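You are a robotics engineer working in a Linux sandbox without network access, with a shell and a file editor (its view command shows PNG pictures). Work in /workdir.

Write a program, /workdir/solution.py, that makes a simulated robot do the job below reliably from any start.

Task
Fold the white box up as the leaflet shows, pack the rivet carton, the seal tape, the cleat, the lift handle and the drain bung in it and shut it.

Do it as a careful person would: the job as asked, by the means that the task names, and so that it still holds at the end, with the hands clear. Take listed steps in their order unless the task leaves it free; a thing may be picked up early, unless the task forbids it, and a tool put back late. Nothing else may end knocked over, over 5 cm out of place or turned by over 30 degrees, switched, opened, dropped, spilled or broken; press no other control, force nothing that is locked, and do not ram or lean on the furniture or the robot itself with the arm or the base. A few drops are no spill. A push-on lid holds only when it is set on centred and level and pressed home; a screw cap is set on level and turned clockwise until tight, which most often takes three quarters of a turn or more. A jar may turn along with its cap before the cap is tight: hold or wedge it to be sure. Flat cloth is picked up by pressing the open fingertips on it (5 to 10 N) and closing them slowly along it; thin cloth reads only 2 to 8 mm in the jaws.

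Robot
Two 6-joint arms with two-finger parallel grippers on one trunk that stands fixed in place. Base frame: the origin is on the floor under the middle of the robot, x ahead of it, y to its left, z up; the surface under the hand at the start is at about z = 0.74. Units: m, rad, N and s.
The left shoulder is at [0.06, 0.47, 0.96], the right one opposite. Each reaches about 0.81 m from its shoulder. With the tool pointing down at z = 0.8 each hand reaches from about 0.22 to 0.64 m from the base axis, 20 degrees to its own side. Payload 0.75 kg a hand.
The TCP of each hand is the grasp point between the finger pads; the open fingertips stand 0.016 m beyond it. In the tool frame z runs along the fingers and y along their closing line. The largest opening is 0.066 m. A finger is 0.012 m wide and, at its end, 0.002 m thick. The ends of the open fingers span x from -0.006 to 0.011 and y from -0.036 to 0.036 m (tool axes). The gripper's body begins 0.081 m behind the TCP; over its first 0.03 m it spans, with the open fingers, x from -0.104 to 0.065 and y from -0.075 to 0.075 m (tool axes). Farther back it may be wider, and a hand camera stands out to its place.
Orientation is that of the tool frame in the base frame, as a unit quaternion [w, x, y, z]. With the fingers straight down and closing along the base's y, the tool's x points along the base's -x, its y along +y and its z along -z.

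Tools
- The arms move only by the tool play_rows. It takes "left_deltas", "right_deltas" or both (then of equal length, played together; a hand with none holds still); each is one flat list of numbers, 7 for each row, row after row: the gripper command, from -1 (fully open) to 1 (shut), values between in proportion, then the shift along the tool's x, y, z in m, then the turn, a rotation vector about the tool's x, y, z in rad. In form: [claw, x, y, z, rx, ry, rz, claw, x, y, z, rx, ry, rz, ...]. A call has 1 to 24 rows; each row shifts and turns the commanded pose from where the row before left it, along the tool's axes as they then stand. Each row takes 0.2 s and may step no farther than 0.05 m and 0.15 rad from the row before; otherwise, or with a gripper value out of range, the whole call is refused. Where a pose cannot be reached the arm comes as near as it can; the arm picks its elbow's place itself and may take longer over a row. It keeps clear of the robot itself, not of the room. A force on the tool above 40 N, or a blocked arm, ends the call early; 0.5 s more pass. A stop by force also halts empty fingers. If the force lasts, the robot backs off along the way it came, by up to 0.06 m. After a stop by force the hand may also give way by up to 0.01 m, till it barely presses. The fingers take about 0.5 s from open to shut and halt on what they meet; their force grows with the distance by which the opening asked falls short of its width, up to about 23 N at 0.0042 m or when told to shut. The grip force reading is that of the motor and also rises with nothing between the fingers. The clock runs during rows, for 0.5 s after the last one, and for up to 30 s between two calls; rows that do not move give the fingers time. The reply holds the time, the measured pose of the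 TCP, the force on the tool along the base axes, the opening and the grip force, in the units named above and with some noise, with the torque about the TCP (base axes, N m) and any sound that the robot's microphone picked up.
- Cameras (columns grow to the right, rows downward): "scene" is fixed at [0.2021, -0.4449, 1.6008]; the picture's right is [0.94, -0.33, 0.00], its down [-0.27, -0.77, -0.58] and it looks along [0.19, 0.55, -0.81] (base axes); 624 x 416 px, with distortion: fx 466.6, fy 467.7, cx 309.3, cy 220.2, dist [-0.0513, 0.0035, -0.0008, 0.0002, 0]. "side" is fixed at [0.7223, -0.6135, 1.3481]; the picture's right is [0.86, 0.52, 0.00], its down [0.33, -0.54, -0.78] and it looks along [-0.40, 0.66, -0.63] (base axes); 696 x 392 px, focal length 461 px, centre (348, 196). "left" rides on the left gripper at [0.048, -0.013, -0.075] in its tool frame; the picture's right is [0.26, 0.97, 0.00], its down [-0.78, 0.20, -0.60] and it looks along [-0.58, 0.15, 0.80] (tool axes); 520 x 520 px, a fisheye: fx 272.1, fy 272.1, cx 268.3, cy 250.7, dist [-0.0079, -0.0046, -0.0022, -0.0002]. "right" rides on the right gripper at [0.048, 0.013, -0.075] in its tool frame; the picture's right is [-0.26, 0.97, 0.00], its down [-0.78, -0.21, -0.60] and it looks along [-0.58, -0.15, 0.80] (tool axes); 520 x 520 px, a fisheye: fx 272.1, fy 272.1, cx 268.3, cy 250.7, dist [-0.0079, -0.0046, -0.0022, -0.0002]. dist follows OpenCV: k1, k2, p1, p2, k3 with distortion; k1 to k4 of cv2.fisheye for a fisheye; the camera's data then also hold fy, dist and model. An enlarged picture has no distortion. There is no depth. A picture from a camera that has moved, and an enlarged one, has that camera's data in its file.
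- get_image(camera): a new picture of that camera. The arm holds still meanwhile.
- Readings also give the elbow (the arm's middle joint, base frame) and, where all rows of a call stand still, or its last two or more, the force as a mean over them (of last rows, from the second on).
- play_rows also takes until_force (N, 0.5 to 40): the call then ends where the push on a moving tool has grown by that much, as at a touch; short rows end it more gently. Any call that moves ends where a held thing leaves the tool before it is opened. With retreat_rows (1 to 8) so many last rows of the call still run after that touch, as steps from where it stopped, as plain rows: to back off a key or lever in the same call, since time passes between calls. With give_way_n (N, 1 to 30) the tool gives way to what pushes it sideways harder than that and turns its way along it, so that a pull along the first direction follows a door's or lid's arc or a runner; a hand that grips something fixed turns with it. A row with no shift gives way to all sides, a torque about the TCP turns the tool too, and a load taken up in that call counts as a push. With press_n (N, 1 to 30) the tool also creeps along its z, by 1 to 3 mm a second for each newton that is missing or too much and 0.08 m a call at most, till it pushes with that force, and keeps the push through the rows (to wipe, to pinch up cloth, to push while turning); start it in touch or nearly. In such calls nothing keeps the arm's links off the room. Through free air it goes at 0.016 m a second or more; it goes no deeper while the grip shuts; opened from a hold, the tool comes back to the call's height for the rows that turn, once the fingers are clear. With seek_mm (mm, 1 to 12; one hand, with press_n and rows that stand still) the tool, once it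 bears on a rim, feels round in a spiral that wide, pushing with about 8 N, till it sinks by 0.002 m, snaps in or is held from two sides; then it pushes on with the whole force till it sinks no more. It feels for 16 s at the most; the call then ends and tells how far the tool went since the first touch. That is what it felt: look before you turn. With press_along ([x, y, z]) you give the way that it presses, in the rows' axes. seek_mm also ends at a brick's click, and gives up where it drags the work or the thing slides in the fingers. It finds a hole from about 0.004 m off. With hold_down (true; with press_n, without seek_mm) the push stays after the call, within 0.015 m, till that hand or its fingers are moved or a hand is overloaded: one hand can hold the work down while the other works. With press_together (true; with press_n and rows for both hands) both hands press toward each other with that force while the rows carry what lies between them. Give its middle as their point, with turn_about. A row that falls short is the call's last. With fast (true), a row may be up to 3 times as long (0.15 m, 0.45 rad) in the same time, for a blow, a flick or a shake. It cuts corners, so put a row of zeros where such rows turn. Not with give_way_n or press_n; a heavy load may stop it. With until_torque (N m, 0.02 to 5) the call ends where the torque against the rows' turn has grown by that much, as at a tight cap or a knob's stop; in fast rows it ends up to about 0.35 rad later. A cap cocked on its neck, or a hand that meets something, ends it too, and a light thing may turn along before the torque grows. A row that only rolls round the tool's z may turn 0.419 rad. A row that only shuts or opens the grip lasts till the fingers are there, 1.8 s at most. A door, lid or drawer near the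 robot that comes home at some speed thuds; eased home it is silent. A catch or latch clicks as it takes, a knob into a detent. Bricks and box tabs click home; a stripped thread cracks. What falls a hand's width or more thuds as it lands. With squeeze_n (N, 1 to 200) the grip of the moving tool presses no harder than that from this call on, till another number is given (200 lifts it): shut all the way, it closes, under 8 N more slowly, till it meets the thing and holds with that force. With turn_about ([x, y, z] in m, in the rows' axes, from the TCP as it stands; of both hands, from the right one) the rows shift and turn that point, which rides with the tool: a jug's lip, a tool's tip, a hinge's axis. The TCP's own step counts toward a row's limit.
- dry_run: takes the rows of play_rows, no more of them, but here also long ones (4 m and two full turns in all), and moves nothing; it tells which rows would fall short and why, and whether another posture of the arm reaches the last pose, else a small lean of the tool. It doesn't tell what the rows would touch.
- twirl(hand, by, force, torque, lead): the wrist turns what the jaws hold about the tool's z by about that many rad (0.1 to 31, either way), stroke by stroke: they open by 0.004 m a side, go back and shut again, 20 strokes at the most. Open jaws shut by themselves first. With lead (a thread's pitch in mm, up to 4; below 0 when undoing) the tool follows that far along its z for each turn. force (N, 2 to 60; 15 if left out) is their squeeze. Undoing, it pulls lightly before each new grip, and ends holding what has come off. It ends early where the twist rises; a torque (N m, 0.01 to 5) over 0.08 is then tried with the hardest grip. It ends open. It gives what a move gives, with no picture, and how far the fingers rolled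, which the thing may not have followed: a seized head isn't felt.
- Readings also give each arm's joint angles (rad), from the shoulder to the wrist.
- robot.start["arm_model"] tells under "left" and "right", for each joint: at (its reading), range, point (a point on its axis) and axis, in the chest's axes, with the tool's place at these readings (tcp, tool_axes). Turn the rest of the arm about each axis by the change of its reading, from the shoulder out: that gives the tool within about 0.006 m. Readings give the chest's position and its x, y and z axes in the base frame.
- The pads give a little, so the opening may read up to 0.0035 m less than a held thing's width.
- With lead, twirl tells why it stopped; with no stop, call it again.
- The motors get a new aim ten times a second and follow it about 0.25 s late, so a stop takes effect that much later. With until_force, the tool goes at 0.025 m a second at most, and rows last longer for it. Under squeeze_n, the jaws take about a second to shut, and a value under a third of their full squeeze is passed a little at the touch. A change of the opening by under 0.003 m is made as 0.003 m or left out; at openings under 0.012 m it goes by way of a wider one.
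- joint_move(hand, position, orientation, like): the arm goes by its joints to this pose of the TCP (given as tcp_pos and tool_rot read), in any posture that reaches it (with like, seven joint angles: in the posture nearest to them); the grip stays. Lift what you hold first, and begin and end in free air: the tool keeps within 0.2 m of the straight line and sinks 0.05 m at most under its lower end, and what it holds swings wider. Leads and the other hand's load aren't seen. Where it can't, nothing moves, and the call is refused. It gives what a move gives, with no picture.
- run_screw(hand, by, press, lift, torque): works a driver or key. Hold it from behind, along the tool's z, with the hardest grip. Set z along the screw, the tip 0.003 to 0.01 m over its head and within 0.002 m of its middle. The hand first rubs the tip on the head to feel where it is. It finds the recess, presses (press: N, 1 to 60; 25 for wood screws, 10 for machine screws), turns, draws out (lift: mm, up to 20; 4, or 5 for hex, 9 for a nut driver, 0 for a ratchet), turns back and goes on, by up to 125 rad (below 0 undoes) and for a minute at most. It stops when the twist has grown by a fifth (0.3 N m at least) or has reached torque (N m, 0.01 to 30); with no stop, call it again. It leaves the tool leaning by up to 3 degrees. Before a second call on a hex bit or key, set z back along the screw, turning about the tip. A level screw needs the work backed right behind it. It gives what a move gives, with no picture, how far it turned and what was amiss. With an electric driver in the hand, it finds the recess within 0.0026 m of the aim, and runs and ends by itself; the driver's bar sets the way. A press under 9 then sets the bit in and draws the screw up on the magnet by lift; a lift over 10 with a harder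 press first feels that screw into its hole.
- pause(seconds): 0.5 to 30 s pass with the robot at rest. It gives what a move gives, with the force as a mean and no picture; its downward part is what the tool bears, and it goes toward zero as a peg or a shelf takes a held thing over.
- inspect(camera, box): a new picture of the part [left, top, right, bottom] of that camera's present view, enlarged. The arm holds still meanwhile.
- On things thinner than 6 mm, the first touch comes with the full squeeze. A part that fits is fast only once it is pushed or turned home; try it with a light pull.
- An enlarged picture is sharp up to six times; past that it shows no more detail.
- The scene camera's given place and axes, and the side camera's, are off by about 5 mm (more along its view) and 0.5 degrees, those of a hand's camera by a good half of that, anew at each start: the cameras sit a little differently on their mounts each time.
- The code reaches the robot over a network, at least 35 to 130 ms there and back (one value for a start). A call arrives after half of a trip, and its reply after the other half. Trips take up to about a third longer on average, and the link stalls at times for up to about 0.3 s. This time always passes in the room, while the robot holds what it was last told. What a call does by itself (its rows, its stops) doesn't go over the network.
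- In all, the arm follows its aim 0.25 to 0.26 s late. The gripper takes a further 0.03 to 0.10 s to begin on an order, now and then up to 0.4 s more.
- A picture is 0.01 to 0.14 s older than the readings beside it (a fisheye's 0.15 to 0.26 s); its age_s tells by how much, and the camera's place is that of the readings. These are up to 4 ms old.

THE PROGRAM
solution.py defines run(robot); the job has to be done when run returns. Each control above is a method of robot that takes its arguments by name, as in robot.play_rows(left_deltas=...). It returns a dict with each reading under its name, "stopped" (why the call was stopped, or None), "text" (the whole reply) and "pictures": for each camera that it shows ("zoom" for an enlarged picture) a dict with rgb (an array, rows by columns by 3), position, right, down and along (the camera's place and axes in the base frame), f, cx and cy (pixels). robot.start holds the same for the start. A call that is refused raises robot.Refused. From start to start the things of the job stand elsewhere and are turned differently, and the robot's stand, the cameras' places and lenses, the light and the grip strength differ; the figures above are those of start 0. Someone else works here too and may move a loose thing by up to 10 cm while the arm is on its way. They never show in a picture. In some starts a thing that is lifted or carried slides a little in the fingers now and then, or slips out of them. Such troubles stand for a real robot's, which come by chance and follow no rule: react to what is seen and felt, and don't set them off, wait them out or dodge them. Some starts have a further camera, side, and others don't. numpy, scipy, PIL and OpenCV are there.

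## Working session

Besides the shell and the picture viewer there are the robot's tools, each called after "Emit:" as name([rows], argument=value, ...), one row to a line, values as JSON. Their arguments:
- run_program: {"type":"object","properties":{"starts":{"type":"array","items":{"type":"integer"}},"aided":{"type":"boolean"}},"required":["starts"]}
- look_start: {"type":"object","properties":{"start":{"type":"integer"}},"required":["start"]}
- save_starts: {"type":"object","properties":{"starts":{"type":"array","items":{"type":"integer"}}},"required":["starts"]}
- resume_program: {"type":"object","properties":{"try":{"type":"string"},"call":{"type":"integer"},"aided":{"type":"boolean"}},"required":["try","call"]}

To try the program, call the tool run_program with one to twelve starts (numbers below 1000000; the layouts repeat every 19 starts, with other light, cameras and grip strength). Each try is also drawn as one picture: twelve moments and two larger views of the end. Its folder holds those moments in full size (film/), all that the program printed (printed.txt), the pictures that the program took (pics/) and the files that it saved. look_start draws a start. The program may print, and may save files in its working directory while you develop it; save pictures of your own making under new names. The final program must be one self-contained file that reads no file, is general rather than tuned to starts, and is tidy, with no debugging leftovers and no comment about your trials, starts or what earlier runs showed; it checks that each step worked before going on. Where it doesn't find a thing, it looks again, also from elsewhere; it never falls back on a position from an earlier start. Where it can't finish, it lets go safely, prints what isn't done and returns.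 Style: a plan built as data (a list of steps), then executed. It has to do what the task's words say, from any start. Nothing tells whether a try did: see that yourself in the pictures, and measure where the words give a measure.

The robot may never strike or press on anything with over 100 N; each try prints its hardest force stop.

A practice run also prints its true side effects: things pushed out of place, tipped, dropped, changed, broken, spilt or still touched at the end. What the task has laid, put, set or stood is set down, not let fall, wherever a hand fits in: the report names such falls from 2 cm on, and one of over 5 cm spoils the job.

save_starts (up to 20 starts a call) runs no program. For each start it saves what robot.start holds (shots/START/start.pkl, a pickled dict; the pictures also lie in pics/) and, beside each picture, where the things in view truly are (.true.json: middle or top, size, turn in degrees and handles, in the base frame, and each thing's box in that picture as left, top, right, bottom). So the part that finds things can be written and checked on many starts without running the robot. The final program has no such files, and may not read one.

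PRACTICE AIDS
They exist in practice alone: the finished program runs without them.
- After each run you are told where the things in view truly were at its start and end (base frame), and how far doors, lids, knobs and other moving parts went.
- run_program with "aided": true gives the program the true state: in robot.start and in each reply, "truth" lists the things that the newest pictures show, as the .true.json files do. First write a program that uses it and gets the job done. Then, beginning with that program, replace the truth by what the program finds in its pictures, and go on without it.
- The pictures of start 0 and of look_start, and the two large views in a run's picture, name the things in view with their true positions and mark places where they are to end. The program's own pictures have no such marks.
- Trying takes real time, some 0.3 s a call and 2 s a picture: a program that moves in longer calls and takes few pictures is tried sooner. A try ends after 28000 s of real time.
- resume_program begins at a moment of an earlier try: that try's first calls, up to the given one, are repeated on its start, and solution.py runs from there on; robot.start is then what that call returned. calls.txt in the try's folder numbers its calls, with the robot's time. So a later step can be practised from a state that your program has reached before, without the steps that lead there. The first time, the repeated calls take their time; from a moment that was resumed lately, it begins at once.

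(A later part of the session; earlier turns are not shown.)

Emit:
run_program(starts=[457,458,459,460,462,463])

```text
start 457: the program ran to its end; ended at 976 s after 520 calls; force stops 0; side effects: none; picture: runs/175_start457/film.png
truly, at the start (base frame, m): white box middle [0.31, 0.175, 0.741], turned -1.0 degrees; rivet carton middle [0.394, -0.08, 0.75], turned -134.0 degrees; white box inside top [0.31, 0.177, 0.743], turned -1.0 degrees; seal tape middle [0.524, -0.23, 0.749], turned -107.0 degrees; cleat middle [0.368, -0.257, 0.749], turned 150.0 degrees; lift handle middle [0.513, -0.061, 0.75], turned 115.0 degrees; drain bung middle [0.295, -0.109, 0.75], turned 32.0 degrees; lamp rocker middle [0.37, -0.33, 0.759], turned -87.0 degrees; voltmeter middle [0.455, -0.345, 0.754], turned -86.0 degrees; lamp rocker middle [0.37, -0.386, 0.759], turned -94.0 degrees; white box front wall middle [0.308, 0.074, 0.741], turned to -0.0 degrees (shut 90.0, open 0.0); cube relay middle [0.53, -0.355, 0.758], turned -85.0 degrees; white box wall top middle [0.307, 0.046, 0.741], turned to -0.0 degrees (shut 90.0, open 0.0); white box inner wall middle [0.307, 0.019, 0.741], turned to -0.0 degrees (shut 90.0, open 0.0); white box right front ear middle [0.434, 0.071, 0.741], turned to -0.0 degrees (shut 90.0, open 0.0); power outlet barrel middle [0.455, -0.42, 0.76], turned -90.0 degrees
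truly, at the end (base frame, m): white box middle [0.344, 0.083, 0.741], turned -7.0 degrees; white box inside top [0.344, 0.084, 0.743], turned -7.0 degrees; lift handle middle [0.409, 0.074, 0.753], turned 82.0 degrees; drain bung middle [0.326, 0.122, 0.753], turned 82.0 degrees; lamp rocker middle [0.37, -0.386, 0.759], turned -94.0 degrees; lamp rocker middle [0.37, -0.442, 0.759], turned -88.0 degrees; lamp rocker middle [0.37, -0.33, 0.759], turned -87.0 degrees; horn rocker middle [0.37, -0.498, 0.759], turned -92.0 degrees; power outlet barrel middle [0.455, -0.42, 0.76], turned -90.0 degrees; voltmeter middle [0.455, -0.345, 0.754], turned -86.0 degrees; main switch grip middle [0.455, -0.488, 0.756], turned -96.0 degrees; cube relay middle [0.53, -0.421, 0.758], turned -93.0 degrees; cube relay middle [0.53, -0.355, 0.758], turned -85.0 degrees; white box left back ear middle [0.28, 0.165, 0.766], turned to 89.4 degrees (shut 90.0, open 0.0); white box back wall middle [0.354, 0.16, 0.766], turned to 87.5 degrees (shut 90.0, open 0.0); white box left lid wing middle [0.249, 0.099, 0.77], turned to 94.4 degrees (shut 90.0, open 0.0)
truly, parts that move: white box front wall turns from 90 (shut) to 0 (open) degrees: -0 at the start, -2.4 to 90.9 on the way, 89.4 at the end; white box wall top turns from 90 (shut) to 0 (open) degrees: -0 at the start, -0.1 to 97.3 on the way, 90 at the end; white box inner wall turns from 90 (shut) to 0 (open) degrees: -0 at the start, -0 to 110.3 on the way, 89.2 at the end; white box right front ear turns from 90 (shut) to 0 (open) degrees: -0 at the start, -25.5 to 151.4 on the way, 89.6 at the end; white box lid flap turns from 90 (shut) to 0 (open) degrees: 0 at the start, -11.9 to 117.3 on the way, 85.8 at the end; white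 box lid turns from 90 (shut) to 0 (open) degrees: 0 at the start, -7 to 93.9 on the way, 93.9 at the end; white box left lid wing turns from 90 (shut) to 0 (open) degrees: 0 at the start, 0 to 164.9 on the way, 94.4 at the end; white box back wall turns from 90 (shut) to 0 (open) degrees: -0 at the start, -1 to 90.5 on the way, 87.5 at the end
Done: find the blank and the things
Done: fold the far side up
Done: fold the near side up
Done: fold the near back ear in
Done: fold the far back ear in
Done: fold the far front ear in
Done: fold the near front ear in
Done: raise the front wall
Done: roll the inner wall over
Done: press the tabs home
Done: lift the lid off the table
Done: fold the far wing
Done: crease the far wing
Done: fold the near wing
Done: crease the near wing
Done: fold the flap
Done: bring the tray near the things
Done: pack the rivet carton
Done: pack the seal tape
Done: pack the cleat
Done: pack the lift handle
Done: pack the drain bung
Done: check the tray's contents
Done: shut the lid
Done: take the hands away

start 458: the program ran to its end; ended at 966 s after 531 calls; force stops 0; side effects: none; picture: runs/175_start458/film.png
truly, at the start (base frame, m): white box middle [0.385, 0.121, 0.741], turned -11.0 degrees; rivet carton middle [0.479, -0.116, 0.75], turned 160.0 degrees; white box inside top [0.386, 0.123, 0.743], turned -11.0 degrees; seal tape middle [0.472, -0.257, 0.749], turned -120.0 degrees; cleat middle [0.575, -0.063, 0.749], turned 158.0 degrees; lift handle middle [0.625, -0.219, 0.75], turned -1.0 degrees; drain bung middle [0.357, -0.17, 0.75], turned 26.0 degrees; voltmeter middle [0.455, -0.345, 0.754], turned -86.0 degrees; lamp rocker middle [0.37, -0.33, 0.759], turned -87.0 degrees; cube relay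 middle [0.53, -0.355, 0.758], turned -85.0 degrees; lamp rocker middle [0.37, -0.386, 0.759], turned -94.0 degrees; power outlet barrel middle [0.455, -0.42, 0.76], turned -90.0 degrees; cube relay middle [0.53, -0.421, 0.758], turned -93.0 degrees; lamp rocker middle [0.37, -0.442, 0.759], turned -88.0 degrees; main switch grip middle [0.455, -0.488, 0.756], turned -96.0 degrees; white box left side middle [0.261, 0.145, 0.741], turned to 0.0 degrees (shut 90.0, open 0.0)
truly, at the end (base frame, m): white box middle [0.355, 0.061, 0.741], turned -10.0 degrees; rivet carton middle [0.386, 0.058, 0.753], turned -100.0 degrees; white box inside top [0.355, 0.063, 0.743], turned -10.0 degrees; seal tape middle [0.334, 0.043, 0.752], turned -175.0 degrees; cleat middle [0.291, 0.071, 0.752], turned -99.0 degrees; lift handle middle [0.423, 0.048, 0.753], turned 80.0 degrees; drain bung middle [0.338, 0.098, 0.753], turned 80.0 degrees; lamp rocker middle [0.37, -0.386, 0.759], turned -94.0 degrees; lamp rocker middle [0.37, -0.442, 0.759], turned -88.0 degrees; lamp rocker middle [0.37, -0.33, 0.759], turned -87.0 degrees; horn rocker middle [0.37, -0.498, 0.759], turned -92.0 degrees; power outlet barrel middle [0.455, -0.42, 0.76], turned -90.0 degrees; voltmeter middle [0.455, -0.345, 0.754], turned -86.0 degrees; main switch grip middle [0.455, -0.488, 0.756], turned -96.0 degrees; cube relay middle [0.53, -0.421, 0.758], turned -93.0 degrees; cube relay middle [0.53, -0.355, 0.758], turned -85.0 degrees
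truly, parts that move: white box left side turns from 90 (shut) to 0 (open) degrees: 0 at the start, 0 to 146.5 on the way, 89.2 at the end; white box left lid wing turns from 90 (shut) to 0 (open) degrees: 0 at the start, 0 to 166 on the way, 94.3 at the end; white box lid flap turns from 90 (shut) to 0 (open) degrees: 0 at the start, -13 to 117 on the way, 85 at the end; white box back wall turns from 90 (shut) to 0 (open) degrees: -0 at the start, -1 to 90.5 on the way, 87.6 at the end; white box left back ear turns from 90 (shut) to 0 (open) degrees: 0 at the start, -23.4 to 154.7 on the way, 86.1 at the end; white box lid turns from 90 (shut) to 0 (open) degrees: 0 at the start, -8.4 to 94.7 on the way, 94.7 at the end; white box right back ear turns from 90 (shut) to 0 (open) degrees: 0 at the start, -27.6 to 155.2 on the way, 89.5 at the end; white box right lid wing turns from 90 (shut) to 0 (open) degrees: 0 at the start, 0 to 166.1 on the way, 94.7 at the end
Done: find the blank and the things
Done: fold the far side up
Done: fold the near side up
Done: fold the near back ear in
Done: fold the far back ear in
Done: fold the far front ear in
Done: fold the near front ear in
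Done: raise the front wall
Done: roll the inner wall over
Done: press the tabs home
Done: lift the lid off the table
Done: fold the far wing
Done: crease the far wing
Done: fold the near wing
Done: crease the near wing
Done: fold the flap
Done: bring the tray near the things
Done: pack the rivet carton
Done: pack the seal tape
Done: pack the cleat
Done: pack the lift handle
Done: pack the drain bung
Done: check the tray's contents
Done: shut the lid
Done: take the hands away

start 459: the program ran to its end; ended at 969 s after 545 calls; force stops 0; side effects: none; picture: runs/175_start459/film.png
truly, at the start (base frame, m): white box middle [0.336, 0.142, 0.741], turned 24.0 degrees; rivet carton middle [0.4, -0.235, 0.75], turned 0.0 degrees; white box inside top [0.335, 0.144, 0.743], turned 24.0 degrees; seal tape middle [0.334, -0.148, 0.749], turned 163.0 degrees; cleat middle [0.498, -0.054, 0.749], turned -15.0 degrees; lift handle middle [0.548, -0.193, 0.75], turned 118.0 degrees; drain bung middle [0.45, -0.172, 0.75], turned -18.0 degrees; lamp rocker middle [0.32, -0.28, 0.759], turned -87.0 degrees; voltmeter middle [0.405, -0.295, 0.754], turned -86.0 degrees; white box back wall middle [0.294, 0.235, 0.741], turned to -0.0 degrees (shut 90.0, open 0.0); white box front wall middle [0.378, 0.05, 0.741], turned to -0.0 degrees (shut 90.0, open 0.0); cube relay middle [0.48, -0.305, 0.758], turned -85.0 degrees; white box left side middle [0.221, 0.09, 0.741], turned to 0.0 degrees (shut 90.0, open 0.0); lamp rocker middle [0.32, -0.336, 0.759], turned -94.0 degrees; white box wall top middle [0.389, 0.025, 0.741], turned to -0.0 degrees (shut 90.0, open 0.0); white box right side middle [0.451, 0.194, 0.741], turned to 0.0 degrees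 (shut 90.0, open 0.0)
truly, at the end (base frame, m): white box middle [0.331, 0.076, 0.741], turned 0.0 degrees; rivet carton middle [0.361, 0.076, 0.753], turned -90.0 degrees; white box inside top [0.331, 0.078, 0.743], turned 0.0 degrees; seal tape middle [0.314, 0.057, 0.752], turned -38.0 degrees; cleat middle [0.265, 0.077, 0.752], turned 90.0 degrees; lift handle middle [0.398, 0.077, 0.753], turned -90.0 degrees; drain bung middle [0.309, 0.114, 0.753], turned 90.0 degrees; lamp rocker middle [0.32, -0.392, 0.759], turned -88.0 degrees; horn rocker middle [0.32, -0.448, 0.759], turned -92.0 degrees; lamp rocker middle [0.32, -0.336, 0.759], turned -94.0 degrees; lamp rocker middle [0.32, -0.28, 0.759], turned -87.0 degrees; power outlet barrel middle [0.405, -0.37, 0.76], turned -90.0 degrees; main switch grip middle [0.405, -0.438, 0.756], turned -96.0 degrees; voltmeter middle [0.405, -0.295, 0.754], turned -86.0 degrees; cube relay middle [0.48, -0.371, 0.758], turned -93.0 degrees; cube relay middle [0.48, -0.305, 0.758], turned -85.0 degrees
truly, parts that move: white box back wall turns from 90 (shut) to 0 (open) degrees: -0 at the start, -1.1 to 90.5 on the way, 87.5 at the end; white box front wall turns from 90 (shut) to 0 (open) degrees: -0 at the start, -1.6 to 90.6 on the way, 89.4 at the end; white box left side turns from 90 (shut) to 0 (open) degrees: 0 at the start, 0 to 148.3 on the way, 89.2 at the end; white box wall top turns from 90 (shut) to 0 (open) degrees: -0 at the start, -0.1 to 98.1 on the way, 90.3 at the end; white box right side turns from 90 (shut) to 0 (open) degrees: 0 at the start, -0.2 to 148.4 on the way, 90.2 at the end; white box lid flap turns from 90 (shut) to 0 (open) degrees: 0 at the start, -10.8 to 117 on the way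, 85.9 at the end; white box lid turns from 90 (shut) to 0 (open) degrees: 0 at the start, -5.4 to 93.8 on the way, 93.8 at the end; white box right back ear turns from 90 (shut) to 0 (open) degrees: 0 at the start, -28.1 to 155.4 on the way, 90.1 at the end
Done: find the blank and the things
Done: fold the far side up
Done: fold the near side up
Done: fold the near back ear in
Done: fold the far back ear in
Done: fold the far front ear in
Done: fold the near front ear in
Done: raise the front wall
Done: roll the inner wall over
Done: press the tabs home
Done: lift the lid off the table
Done: fold the far wing
Done: crease the far wing
Done: fold the near wing
Done: crease the near wing
Done: fold the flap
Done: bring the tray near the things
Done: pack the rivet carton
Done: pack the seal tape
Done: pack the cleat
Done: pack the lift handle
Done: pack the drain bung
Done: check the tray's contents
Done: shut the lid
Done: take the hands away

start 460: the program ran to its end; ended at 1126 s after 599 calls; force stops 0; side effects: none; picture: runs/175_start460/film.png
truly, at the start (base frame, m): white box middle [0.484, 0.214, 0.741], turned 4.0 degrees; rivet carton middle [0.32, -0.048, 0.75], turned 129.0 degrees; white box inside top [0.484, 0.215, 0.743], turned 4.0 degrees; seal tape middle [0.55, -0.033, 0.749], turned 18.0 degrees; cleat middle [0.442, -0.042, 0.749], turned 28.0 degrees; lift handle middle [0.537, -0.129, 0.75], turned 99.0 degrees; drain bung middle [0.435, -0.125, 0.75], turned -22.0 degrees; white box left side middle [0.358, 0.205, 0.741], turned to 0.0 degrees (shut 90.0, open 0.0); white box left back ear middle [0.352, 0.306, 0.741], turned to 0.0 degrees (shut 90.0, open 0.0); white box back wall middle [0.478,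 0.315, 0.741], turned to -0.0 degrees (shut 90.0, open 0.0); white box left front ear middle [0.365, 0.103, 0.741], turned to -0.0 degrees (shut 90.0, open 0.0); white box front wall middle [0.491, 0.112, 0.741], turned to -0.0 degrees (shut 90.0, open 0.0); white box left lid wing middle [0.356, 0.406, 0.741], turned to 0.0 degrees (shut 90.0, open 0.0); white box wall top middle [0.493, 0.085, 0.741], turned to -0.0 degrees (shut 90.0, open 0.0); white box lid middle [0.472, 0.41, 0.741], turned to 0.0 degrees (shut 90.0, open 0.0); lamp rocker middle [0.37, -0.23, 0.759], turned -87.0 degrees
truly, at the end (base frame, m): white box middle [0.346, 0.13, 0.741], turned 0.0 degrees; rivet carton middle [0.376, 0.135, 0.753], turned -89.0 degrees; white box inside top [0.346, 0.131, 0.743], turned 0.0 degrees; seal tape middle [0.323, 0.099, 0.752], turned 63.0 degrees; cleat middle [0.283, 0.127, 0.752], turned 91.0 degrees; lift handle middle [0.413, 0.128, 0.753], turned -89.0 degrees; drain bung middle [0.325, 0.165, 0.753], turned 91.0 degrees; horn rocker middle [0.37, -0.398, 0.759], turned -92.0 degrees; lamp rocker middle [0.37, -0.342, 0.759], turned -88.0 degrees; lamp rocker middle [0.37, -0.286, 0.759], turned -94.0 degrees; main switch grip middle [0.455, -0.388, 0.756], turned -96.0 degrees; lamp rocker middle [0.37, -0.23, 0.759], turned -87.0 degrees; power outlet barrel middle [0.455, -0.32, 0.76], turned -90.0 degrees; white box left back ear middle [0.272, 0.203, 0.766], turned to 89.4 degrees (shut 90.0, open 0.0); white box back wall middle [0.346, 0.207, 0.766], turned to 87.6 degrees (shut 90.0, open 0.0); voltmeter middle [0.455, -0.245, 0.754], turned -86.0 degrees
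truly, parts that move: white box left side turns from 90 (shut) to 0 (open) degrees: 0 at the start, 0 to 150.9 on the way, 89.7 at the end; white box left back ear turns from 90 (shut) to 0 (open) degrees: 0 at the start, -37 to 154.8 on the way, 89.4 at the end; white box back wall turns from 90 (shut) to 0 (open) degrees: -0 at the start, -1 to 90.5 on the way, 87.6 at the end; white box left front ear turns from 90 (shut) to 0 (open) degrees: -0 at the start, -36.5 to 154.5 on the way, 89.6 at the end; white box front wall turns from 90 (shut) to 0 (open) degrees: -0 at the start, -2.2 to 90.5 on the way, 89.4 at the end; white box left lid wing turns from 90 (shut) to 0 (open) degrees: 0 at the start, 0 to 164.7 on the way, 93 at the end; white box wall top turns from 90 (shut) to 0 (open) degrees: -0 at the start, -0.1 to 97.3 on the way, 88.8 at the end; white box lid turns from 90 (shut) to 0 (open) degrees: 0 at the start, -6.2 to 94.5 on the way, 94.5 at the end
Done: find the blank and the things
Done: fold the far side up
Done: fold the near side up
Done: fold the near back ear in
Done: fold the far back ear in
Done: fold the far front ear in
Done: fold the near front ear in
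Done: raise the front wall
Done: roll the inner wall over
Done: press the tabs home
Done: lift the lid off the table
Done: fold the far wing
Done: crease the far wing
Done: fold the near wing
Done: crease the near wing
Done: fold the flap
Done: bring the tray near the things
Done: pack the rivet carton
Done: pack the seal tape
Done: pack the cleat
Done: pack the lift handle
Done: pack the drain bung
Done: check the tray's contents
Done: shut the lid
Done: take the hands away

start 462: the program ran to its end; ended at 964 s after 556 calls; force stops 0; side effects: none; picture: runs/175_start462/film.png
truly, at the start (base frame, m): white box middle [0.401, 0.099, 0.741], turned 8.0 degrees; rivet carton middle [0.508, -0.193, 0.75], turned 93.0 degrees; white box inside top [0.401, 0.1, 0.743], turned 8.0 degrees; seal tape middle [0.632, -0.188, 0.749], turned -16.0 degrees; cleat middle [0.434, -0.168, 0.749], turned -54.0 degrees; lift handle middle [0.326, -0.335, 0.75], turned -167.0 degrees; drain bung middle [0.341, -0.163, 0.75], turned -19.0 degrees; white box front wall middle [0.414, -0.002, 0.741], turned to -0.0 degrees (shut 90.0, open 0.0); white box left front ear middle [0.29, -0.02, 0.741], turned to -0.0 degrees (shut 90.0, open 0.0); white box wall top middle [0.418, -0.029, 0.741], turned to -0.0 degrees (shut 90.0, open 0.0); white box left side middle [0.276, 0.082, 0.741], turned to 0.0 degrees (shut 90.0, open 0.0); white box inner wall middle [0.422, -0.057, 0.741], turned to -0.0 degrees (shut 90.0, open 0.0); voltmeter middle [0.455, -0.445, 0.754], turned -86.0 degrees; cube relay middle [0.53, -0.455, 0.758], turned -85.0 degrees; lamp rocker middle [0.37, -0.43, 0.759], turned -87.0 degrees; lamp rocker middle [0.37, -0.486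, 0.759], turned -94.0 degrees
truly, at the end (base frame, m): white box middle [0.352, 0.08, 0.741], turned -10.0 degrees; rivet carton middle [0.381, 0.074, 0.753], turned 81.0 degrees; white box inside top [0.352, 0.081, 0.743], turned -10.0 degrees; seal tape middle [0.324, 0.058, 0.752], turned 2.0 degrees; cleat middle [0.29, 0.092, 0.752], turned -100.0 degrees; lift handle middle [0.418, 0.067, 0.753], turned 81.0 degrees; lamp rocker middle [0.37, -0.43, 0.759], turned -87.0 degrees; lamp rocker middle [0.37, -0.486, 0.759], turned -94.0 degrees; lamp rocker middle [0.37, -0.542, 0.759], turned -88.0 degrees; voltmeter middle [0.455, -0.445, 0.754], turned -86.0 degrees; power outlet barrel middle [0.455, -0.52, 0.76], turned -90.0 degrees; horn rocker middle [0.37, -0.598, 0.759], turned -92.0 degrees; cube relay middle [0.53, -0.455, 0.758], turned -85.0 degrees; main switch grip middle [0.455, -0.588, 0.756], turned -96.0 degrees; white box left back ear middle [0.292, 0.165, 0.766], turned to 89.4 degrees (shut 90.0, open 0.0); cube relay middle [0.53, -0.521, 0.758], turned -93.0 degrees
truly, parts that move: white box front wall turns from 90 (shut) to 0 (open) degrees: -0 at the start, -1.9 to 90.6 on the way, 89.4 at the end; white box left front ear turns from 90 (shut) to 0 (open) degrees: -0 at the start, -33.3 to 153.4 on the way, 89.6 at the end; white box wall top turns from 90 (shut) to 0 (open) degrees: -0 at the start, -0.2 to 97.3 on the way, 91.6 at the end; white box left side turns from 90 (shut) to 0 (open) degrees: 0 at the start, 0 to 150 on the way, 89.8 at the end; white box inner wall turns from 90 (shut) to 0 (open) degrees: -0 at the start, -0 to 109.9 on the way, 87.6 at the end; white box lid flap turns from 90 (shut) to 0 (open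) degrees: 0 at the start, -12.6 to 116.9 on the way, 85.9 at the end; white box left lid wing turns from 90 (shut) to 0 (open) degrees: 0 at the start, 0 to 165.9 on the way, 94.1 at the end; white box lid turns from 90 (shut) to 0 (open) degrees: 0 at the start, -5.8 to 93.8 on the way, 93.8 at the end
Done: find the blank and the things
Done: fold the far side up
Done: fold the near side up
Done: fold the near back ear in
Done: fold the far back ear in
Done: fold the far front ear in
Done: fold the near front ear in
Done: raise the front wall
Done: roll the inner wall over
Done: press the tabs home
Done: lift the lid off the table
Done: fold the far wing
Done: crease the far wing
Done: fold the near wing
Done: crease the near wing
Done: fold the flap
Done: bring the tray near the things
Done: pack the rivet carton
Done: pack the seal tape
Done: pack the cleat
Done: pack the lift handle
Done: pack the drain bung
Done: check the tray's contents
Done: shut the lid
Done: take the hands away

start 463: the program ran to its end; ended at 952 s after 541 calls; force stops 0; side effects: none; picture: runs/175_start463/film.png
truly, at the start (base frame, m): white box middle [0.354, 0.163, 0.741], turned 20.0 degrees; rivet carton middle [0.525, -0.121, 0.75], turned 4.0 degrees; white box inside top [0.353, 0.165, 0.743], turned 20.0 degrees; seal tape middle [0.54, -0.244, 0.749], turned -53.0 degrees; cleat middle [0.602, -0.03, 0.749], turned 145.0 degrees; lift handle middle [0.435, -0.082, 0.75], turned -31.0 degrees; drain bung middle [0.323, -0.115, 0.75], turned 19.0 degrees; white box front wall middle [0.388, 0.068, 0.741], turned to -0.0 degrees (shut 90.0, open 0.0); white box left side middle [0.235, 0.121, 0.741], turned to 0.0 degrees (shut 90.0,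 open 0.0); white box wall top middle [0.397, 0.042, 0.741], turned to -0.0 degrees (shut 90.0, open 0.0); white box left front ear middle [0.269, 0.025, 0.741], turned to -0.0 degrees (shut 90.0, open 0.0); white box back wall middle [0.319, 0.259, 0.741], turned to -0.0 degrees (shut 90.0, open 0.0); white box inner wall middle [0.406, 0.016, 0.741], turned to -0.0 degrees (shut 90.0, open 0.0); white box left back ear middle [0.201, 0.216, 0.741], turned to 0.0 degrees (shut 90.0, open 0.0); white box right side middle [0.472, 0.206, 0.741], turned to 0.0 degrees (shut 90.0, open 0.0); white box right front ear middle [0.507, 0.109, 0.741], turned to -0.0 degrees (shut 90.0, open 0.0)
truly, at the end (base frame, m): white box middle [0.327, 0.055, 0.741], turned 6.0 degrees; rivet carton middle [0.358, 0.059, 0.753], turned 97.0 degrees; white box inside top [0.327, 0.057, 0.743], turned 6.0 degrees; seal tape middle [0.311, 0.031, 0.752], turned 177.0 degrees; cleat middle [0.263, 0.047, 0.752], turned -85.0 degrees; lift handle middle [0.395, 0.064, 0.753], turned -84.0 degrees; drain bung middle [0.301, 0.09, 0.753], turned 95.0 degrees; lamp rocker middle [0.37, -0.386, 0.759], turned -94.0 degrees; lamp rocker middle [0.37, -0.442, 0.759], turned -88.0 degrees; lamp rocker middle [0.37, -0.33, 0.759], turned -87.0 degrees; horn rocker middle [0.37, -0.498, 0.759], turned -92.0 degrees; power outlet barrel middle [0.455, -0.42, 0.76], turned -90.0 degrees; voltmeter middle [0.455, -0.345, 0.754], turned -86.0 degrees; main switch grip middle [0.455, -0.488, 0.756], turned -96.0 degrees; cube relay middle [0.53, -0.421, 0.758], turned -93.0 degrees; cube relay middle [0.53, -0.355, 0.758], turned -85.0 degrees
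truly, parts that move: white box front wall turns from 90 (shut) to 0 (open) degrees: -0 at the start, -2 to 90.5 on the way, 89.4 at the end; white box left side turns from 90 (shut) to 0 (open) degrees: 0 at the start, 0 to 146.4 on the way, 89 at the end; white box wall top turns from 90 (shut) to 0 (open) degrees: -0 at the start, -0.1 to 97.4 on the way, 88.4 at the end; white box left front ear turns from 90 (shut) to 0 (open) degrees: -0 at the start, -22.8 to 154.5 on the way, 89.6 at the end; white box back wall turns from 90 (shut) to 0 (open) degrees: -0 at the start, -1 to 90.5 on the way, 87.5 at the end; white box inner wall turns from 90 (shut) to 0 (open) degrees: -0 at the start, -0 to 110.1 on the way, 90.8 at the end; white box left back ear turns from 90 (shut) to 0 (open) degrees: 0 at the start, -23.1 to 154.8 on the way, 86.2 at the end; white box right side turns from 90 (shut) to 0 (open) degrees: 0 at the start, 0 to 150.5 on the way, 89.8 at the end
Done: find the blank and the things
Done: fold the far side up
Done: fold the near side up
Done: fold the near back ear in
Done: fold the far back ear in
Done: fold the far front ear in
Done: fold the near front ear in
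Done: raise the front wall
Done: roll the inner wall over
Done: press the tabs home
Done: lift the lid off the table
Done: fold the far wing
Done: crease the far wing
Done: fold the near wing
Done: crease the near wing
Done: fold the flap
Done: bring the tray near the things
Done: pack the rivet carton
Done: pack the seal tape
Done: pack the cleat
Done: pack the lift handle
Done: pack the drain bung
Done: check the tray's contents
Done: shut the lid
Done: take the hands away
```

```bash
cd /workdir; cat > /tmp/ends2.sh <<'E'
cd /workdir; a=""; b=""
for d in runs/$1_*; do a="$a $(ls $d/pics/*_right.png | tail -1)"; b="$b $(ls $d/pics/*_zoom.png | tail -1)"; done
python3 - $a $b <<'P'
import sys,cv2,numpy as np
fs=sys.argv[1:]; n=len(fs)//2; ims=[]
for k,f in enumerate(fs):
    im=cv2.imread(f); h,w=im.shape[:2]
    im=im[:320,90:410] if k<n else im[:,(w-h)//2:(w+h)//2]
    im=cv2.resize(im,(320,320),interpolation=cv2.INTER_AREA); cv2.putText(im,f.split('/')[1][-3:],(4,18),0,0.6,(0,255,255),2); ims.append(im)
cv2.imwrite('pics/a.png',np.vstack([np.hstack(ims[:n]),np.hstack(ims[n:])]))
P
E
bash /tmp/ends2.sh 175
```

```text
(no output)
```

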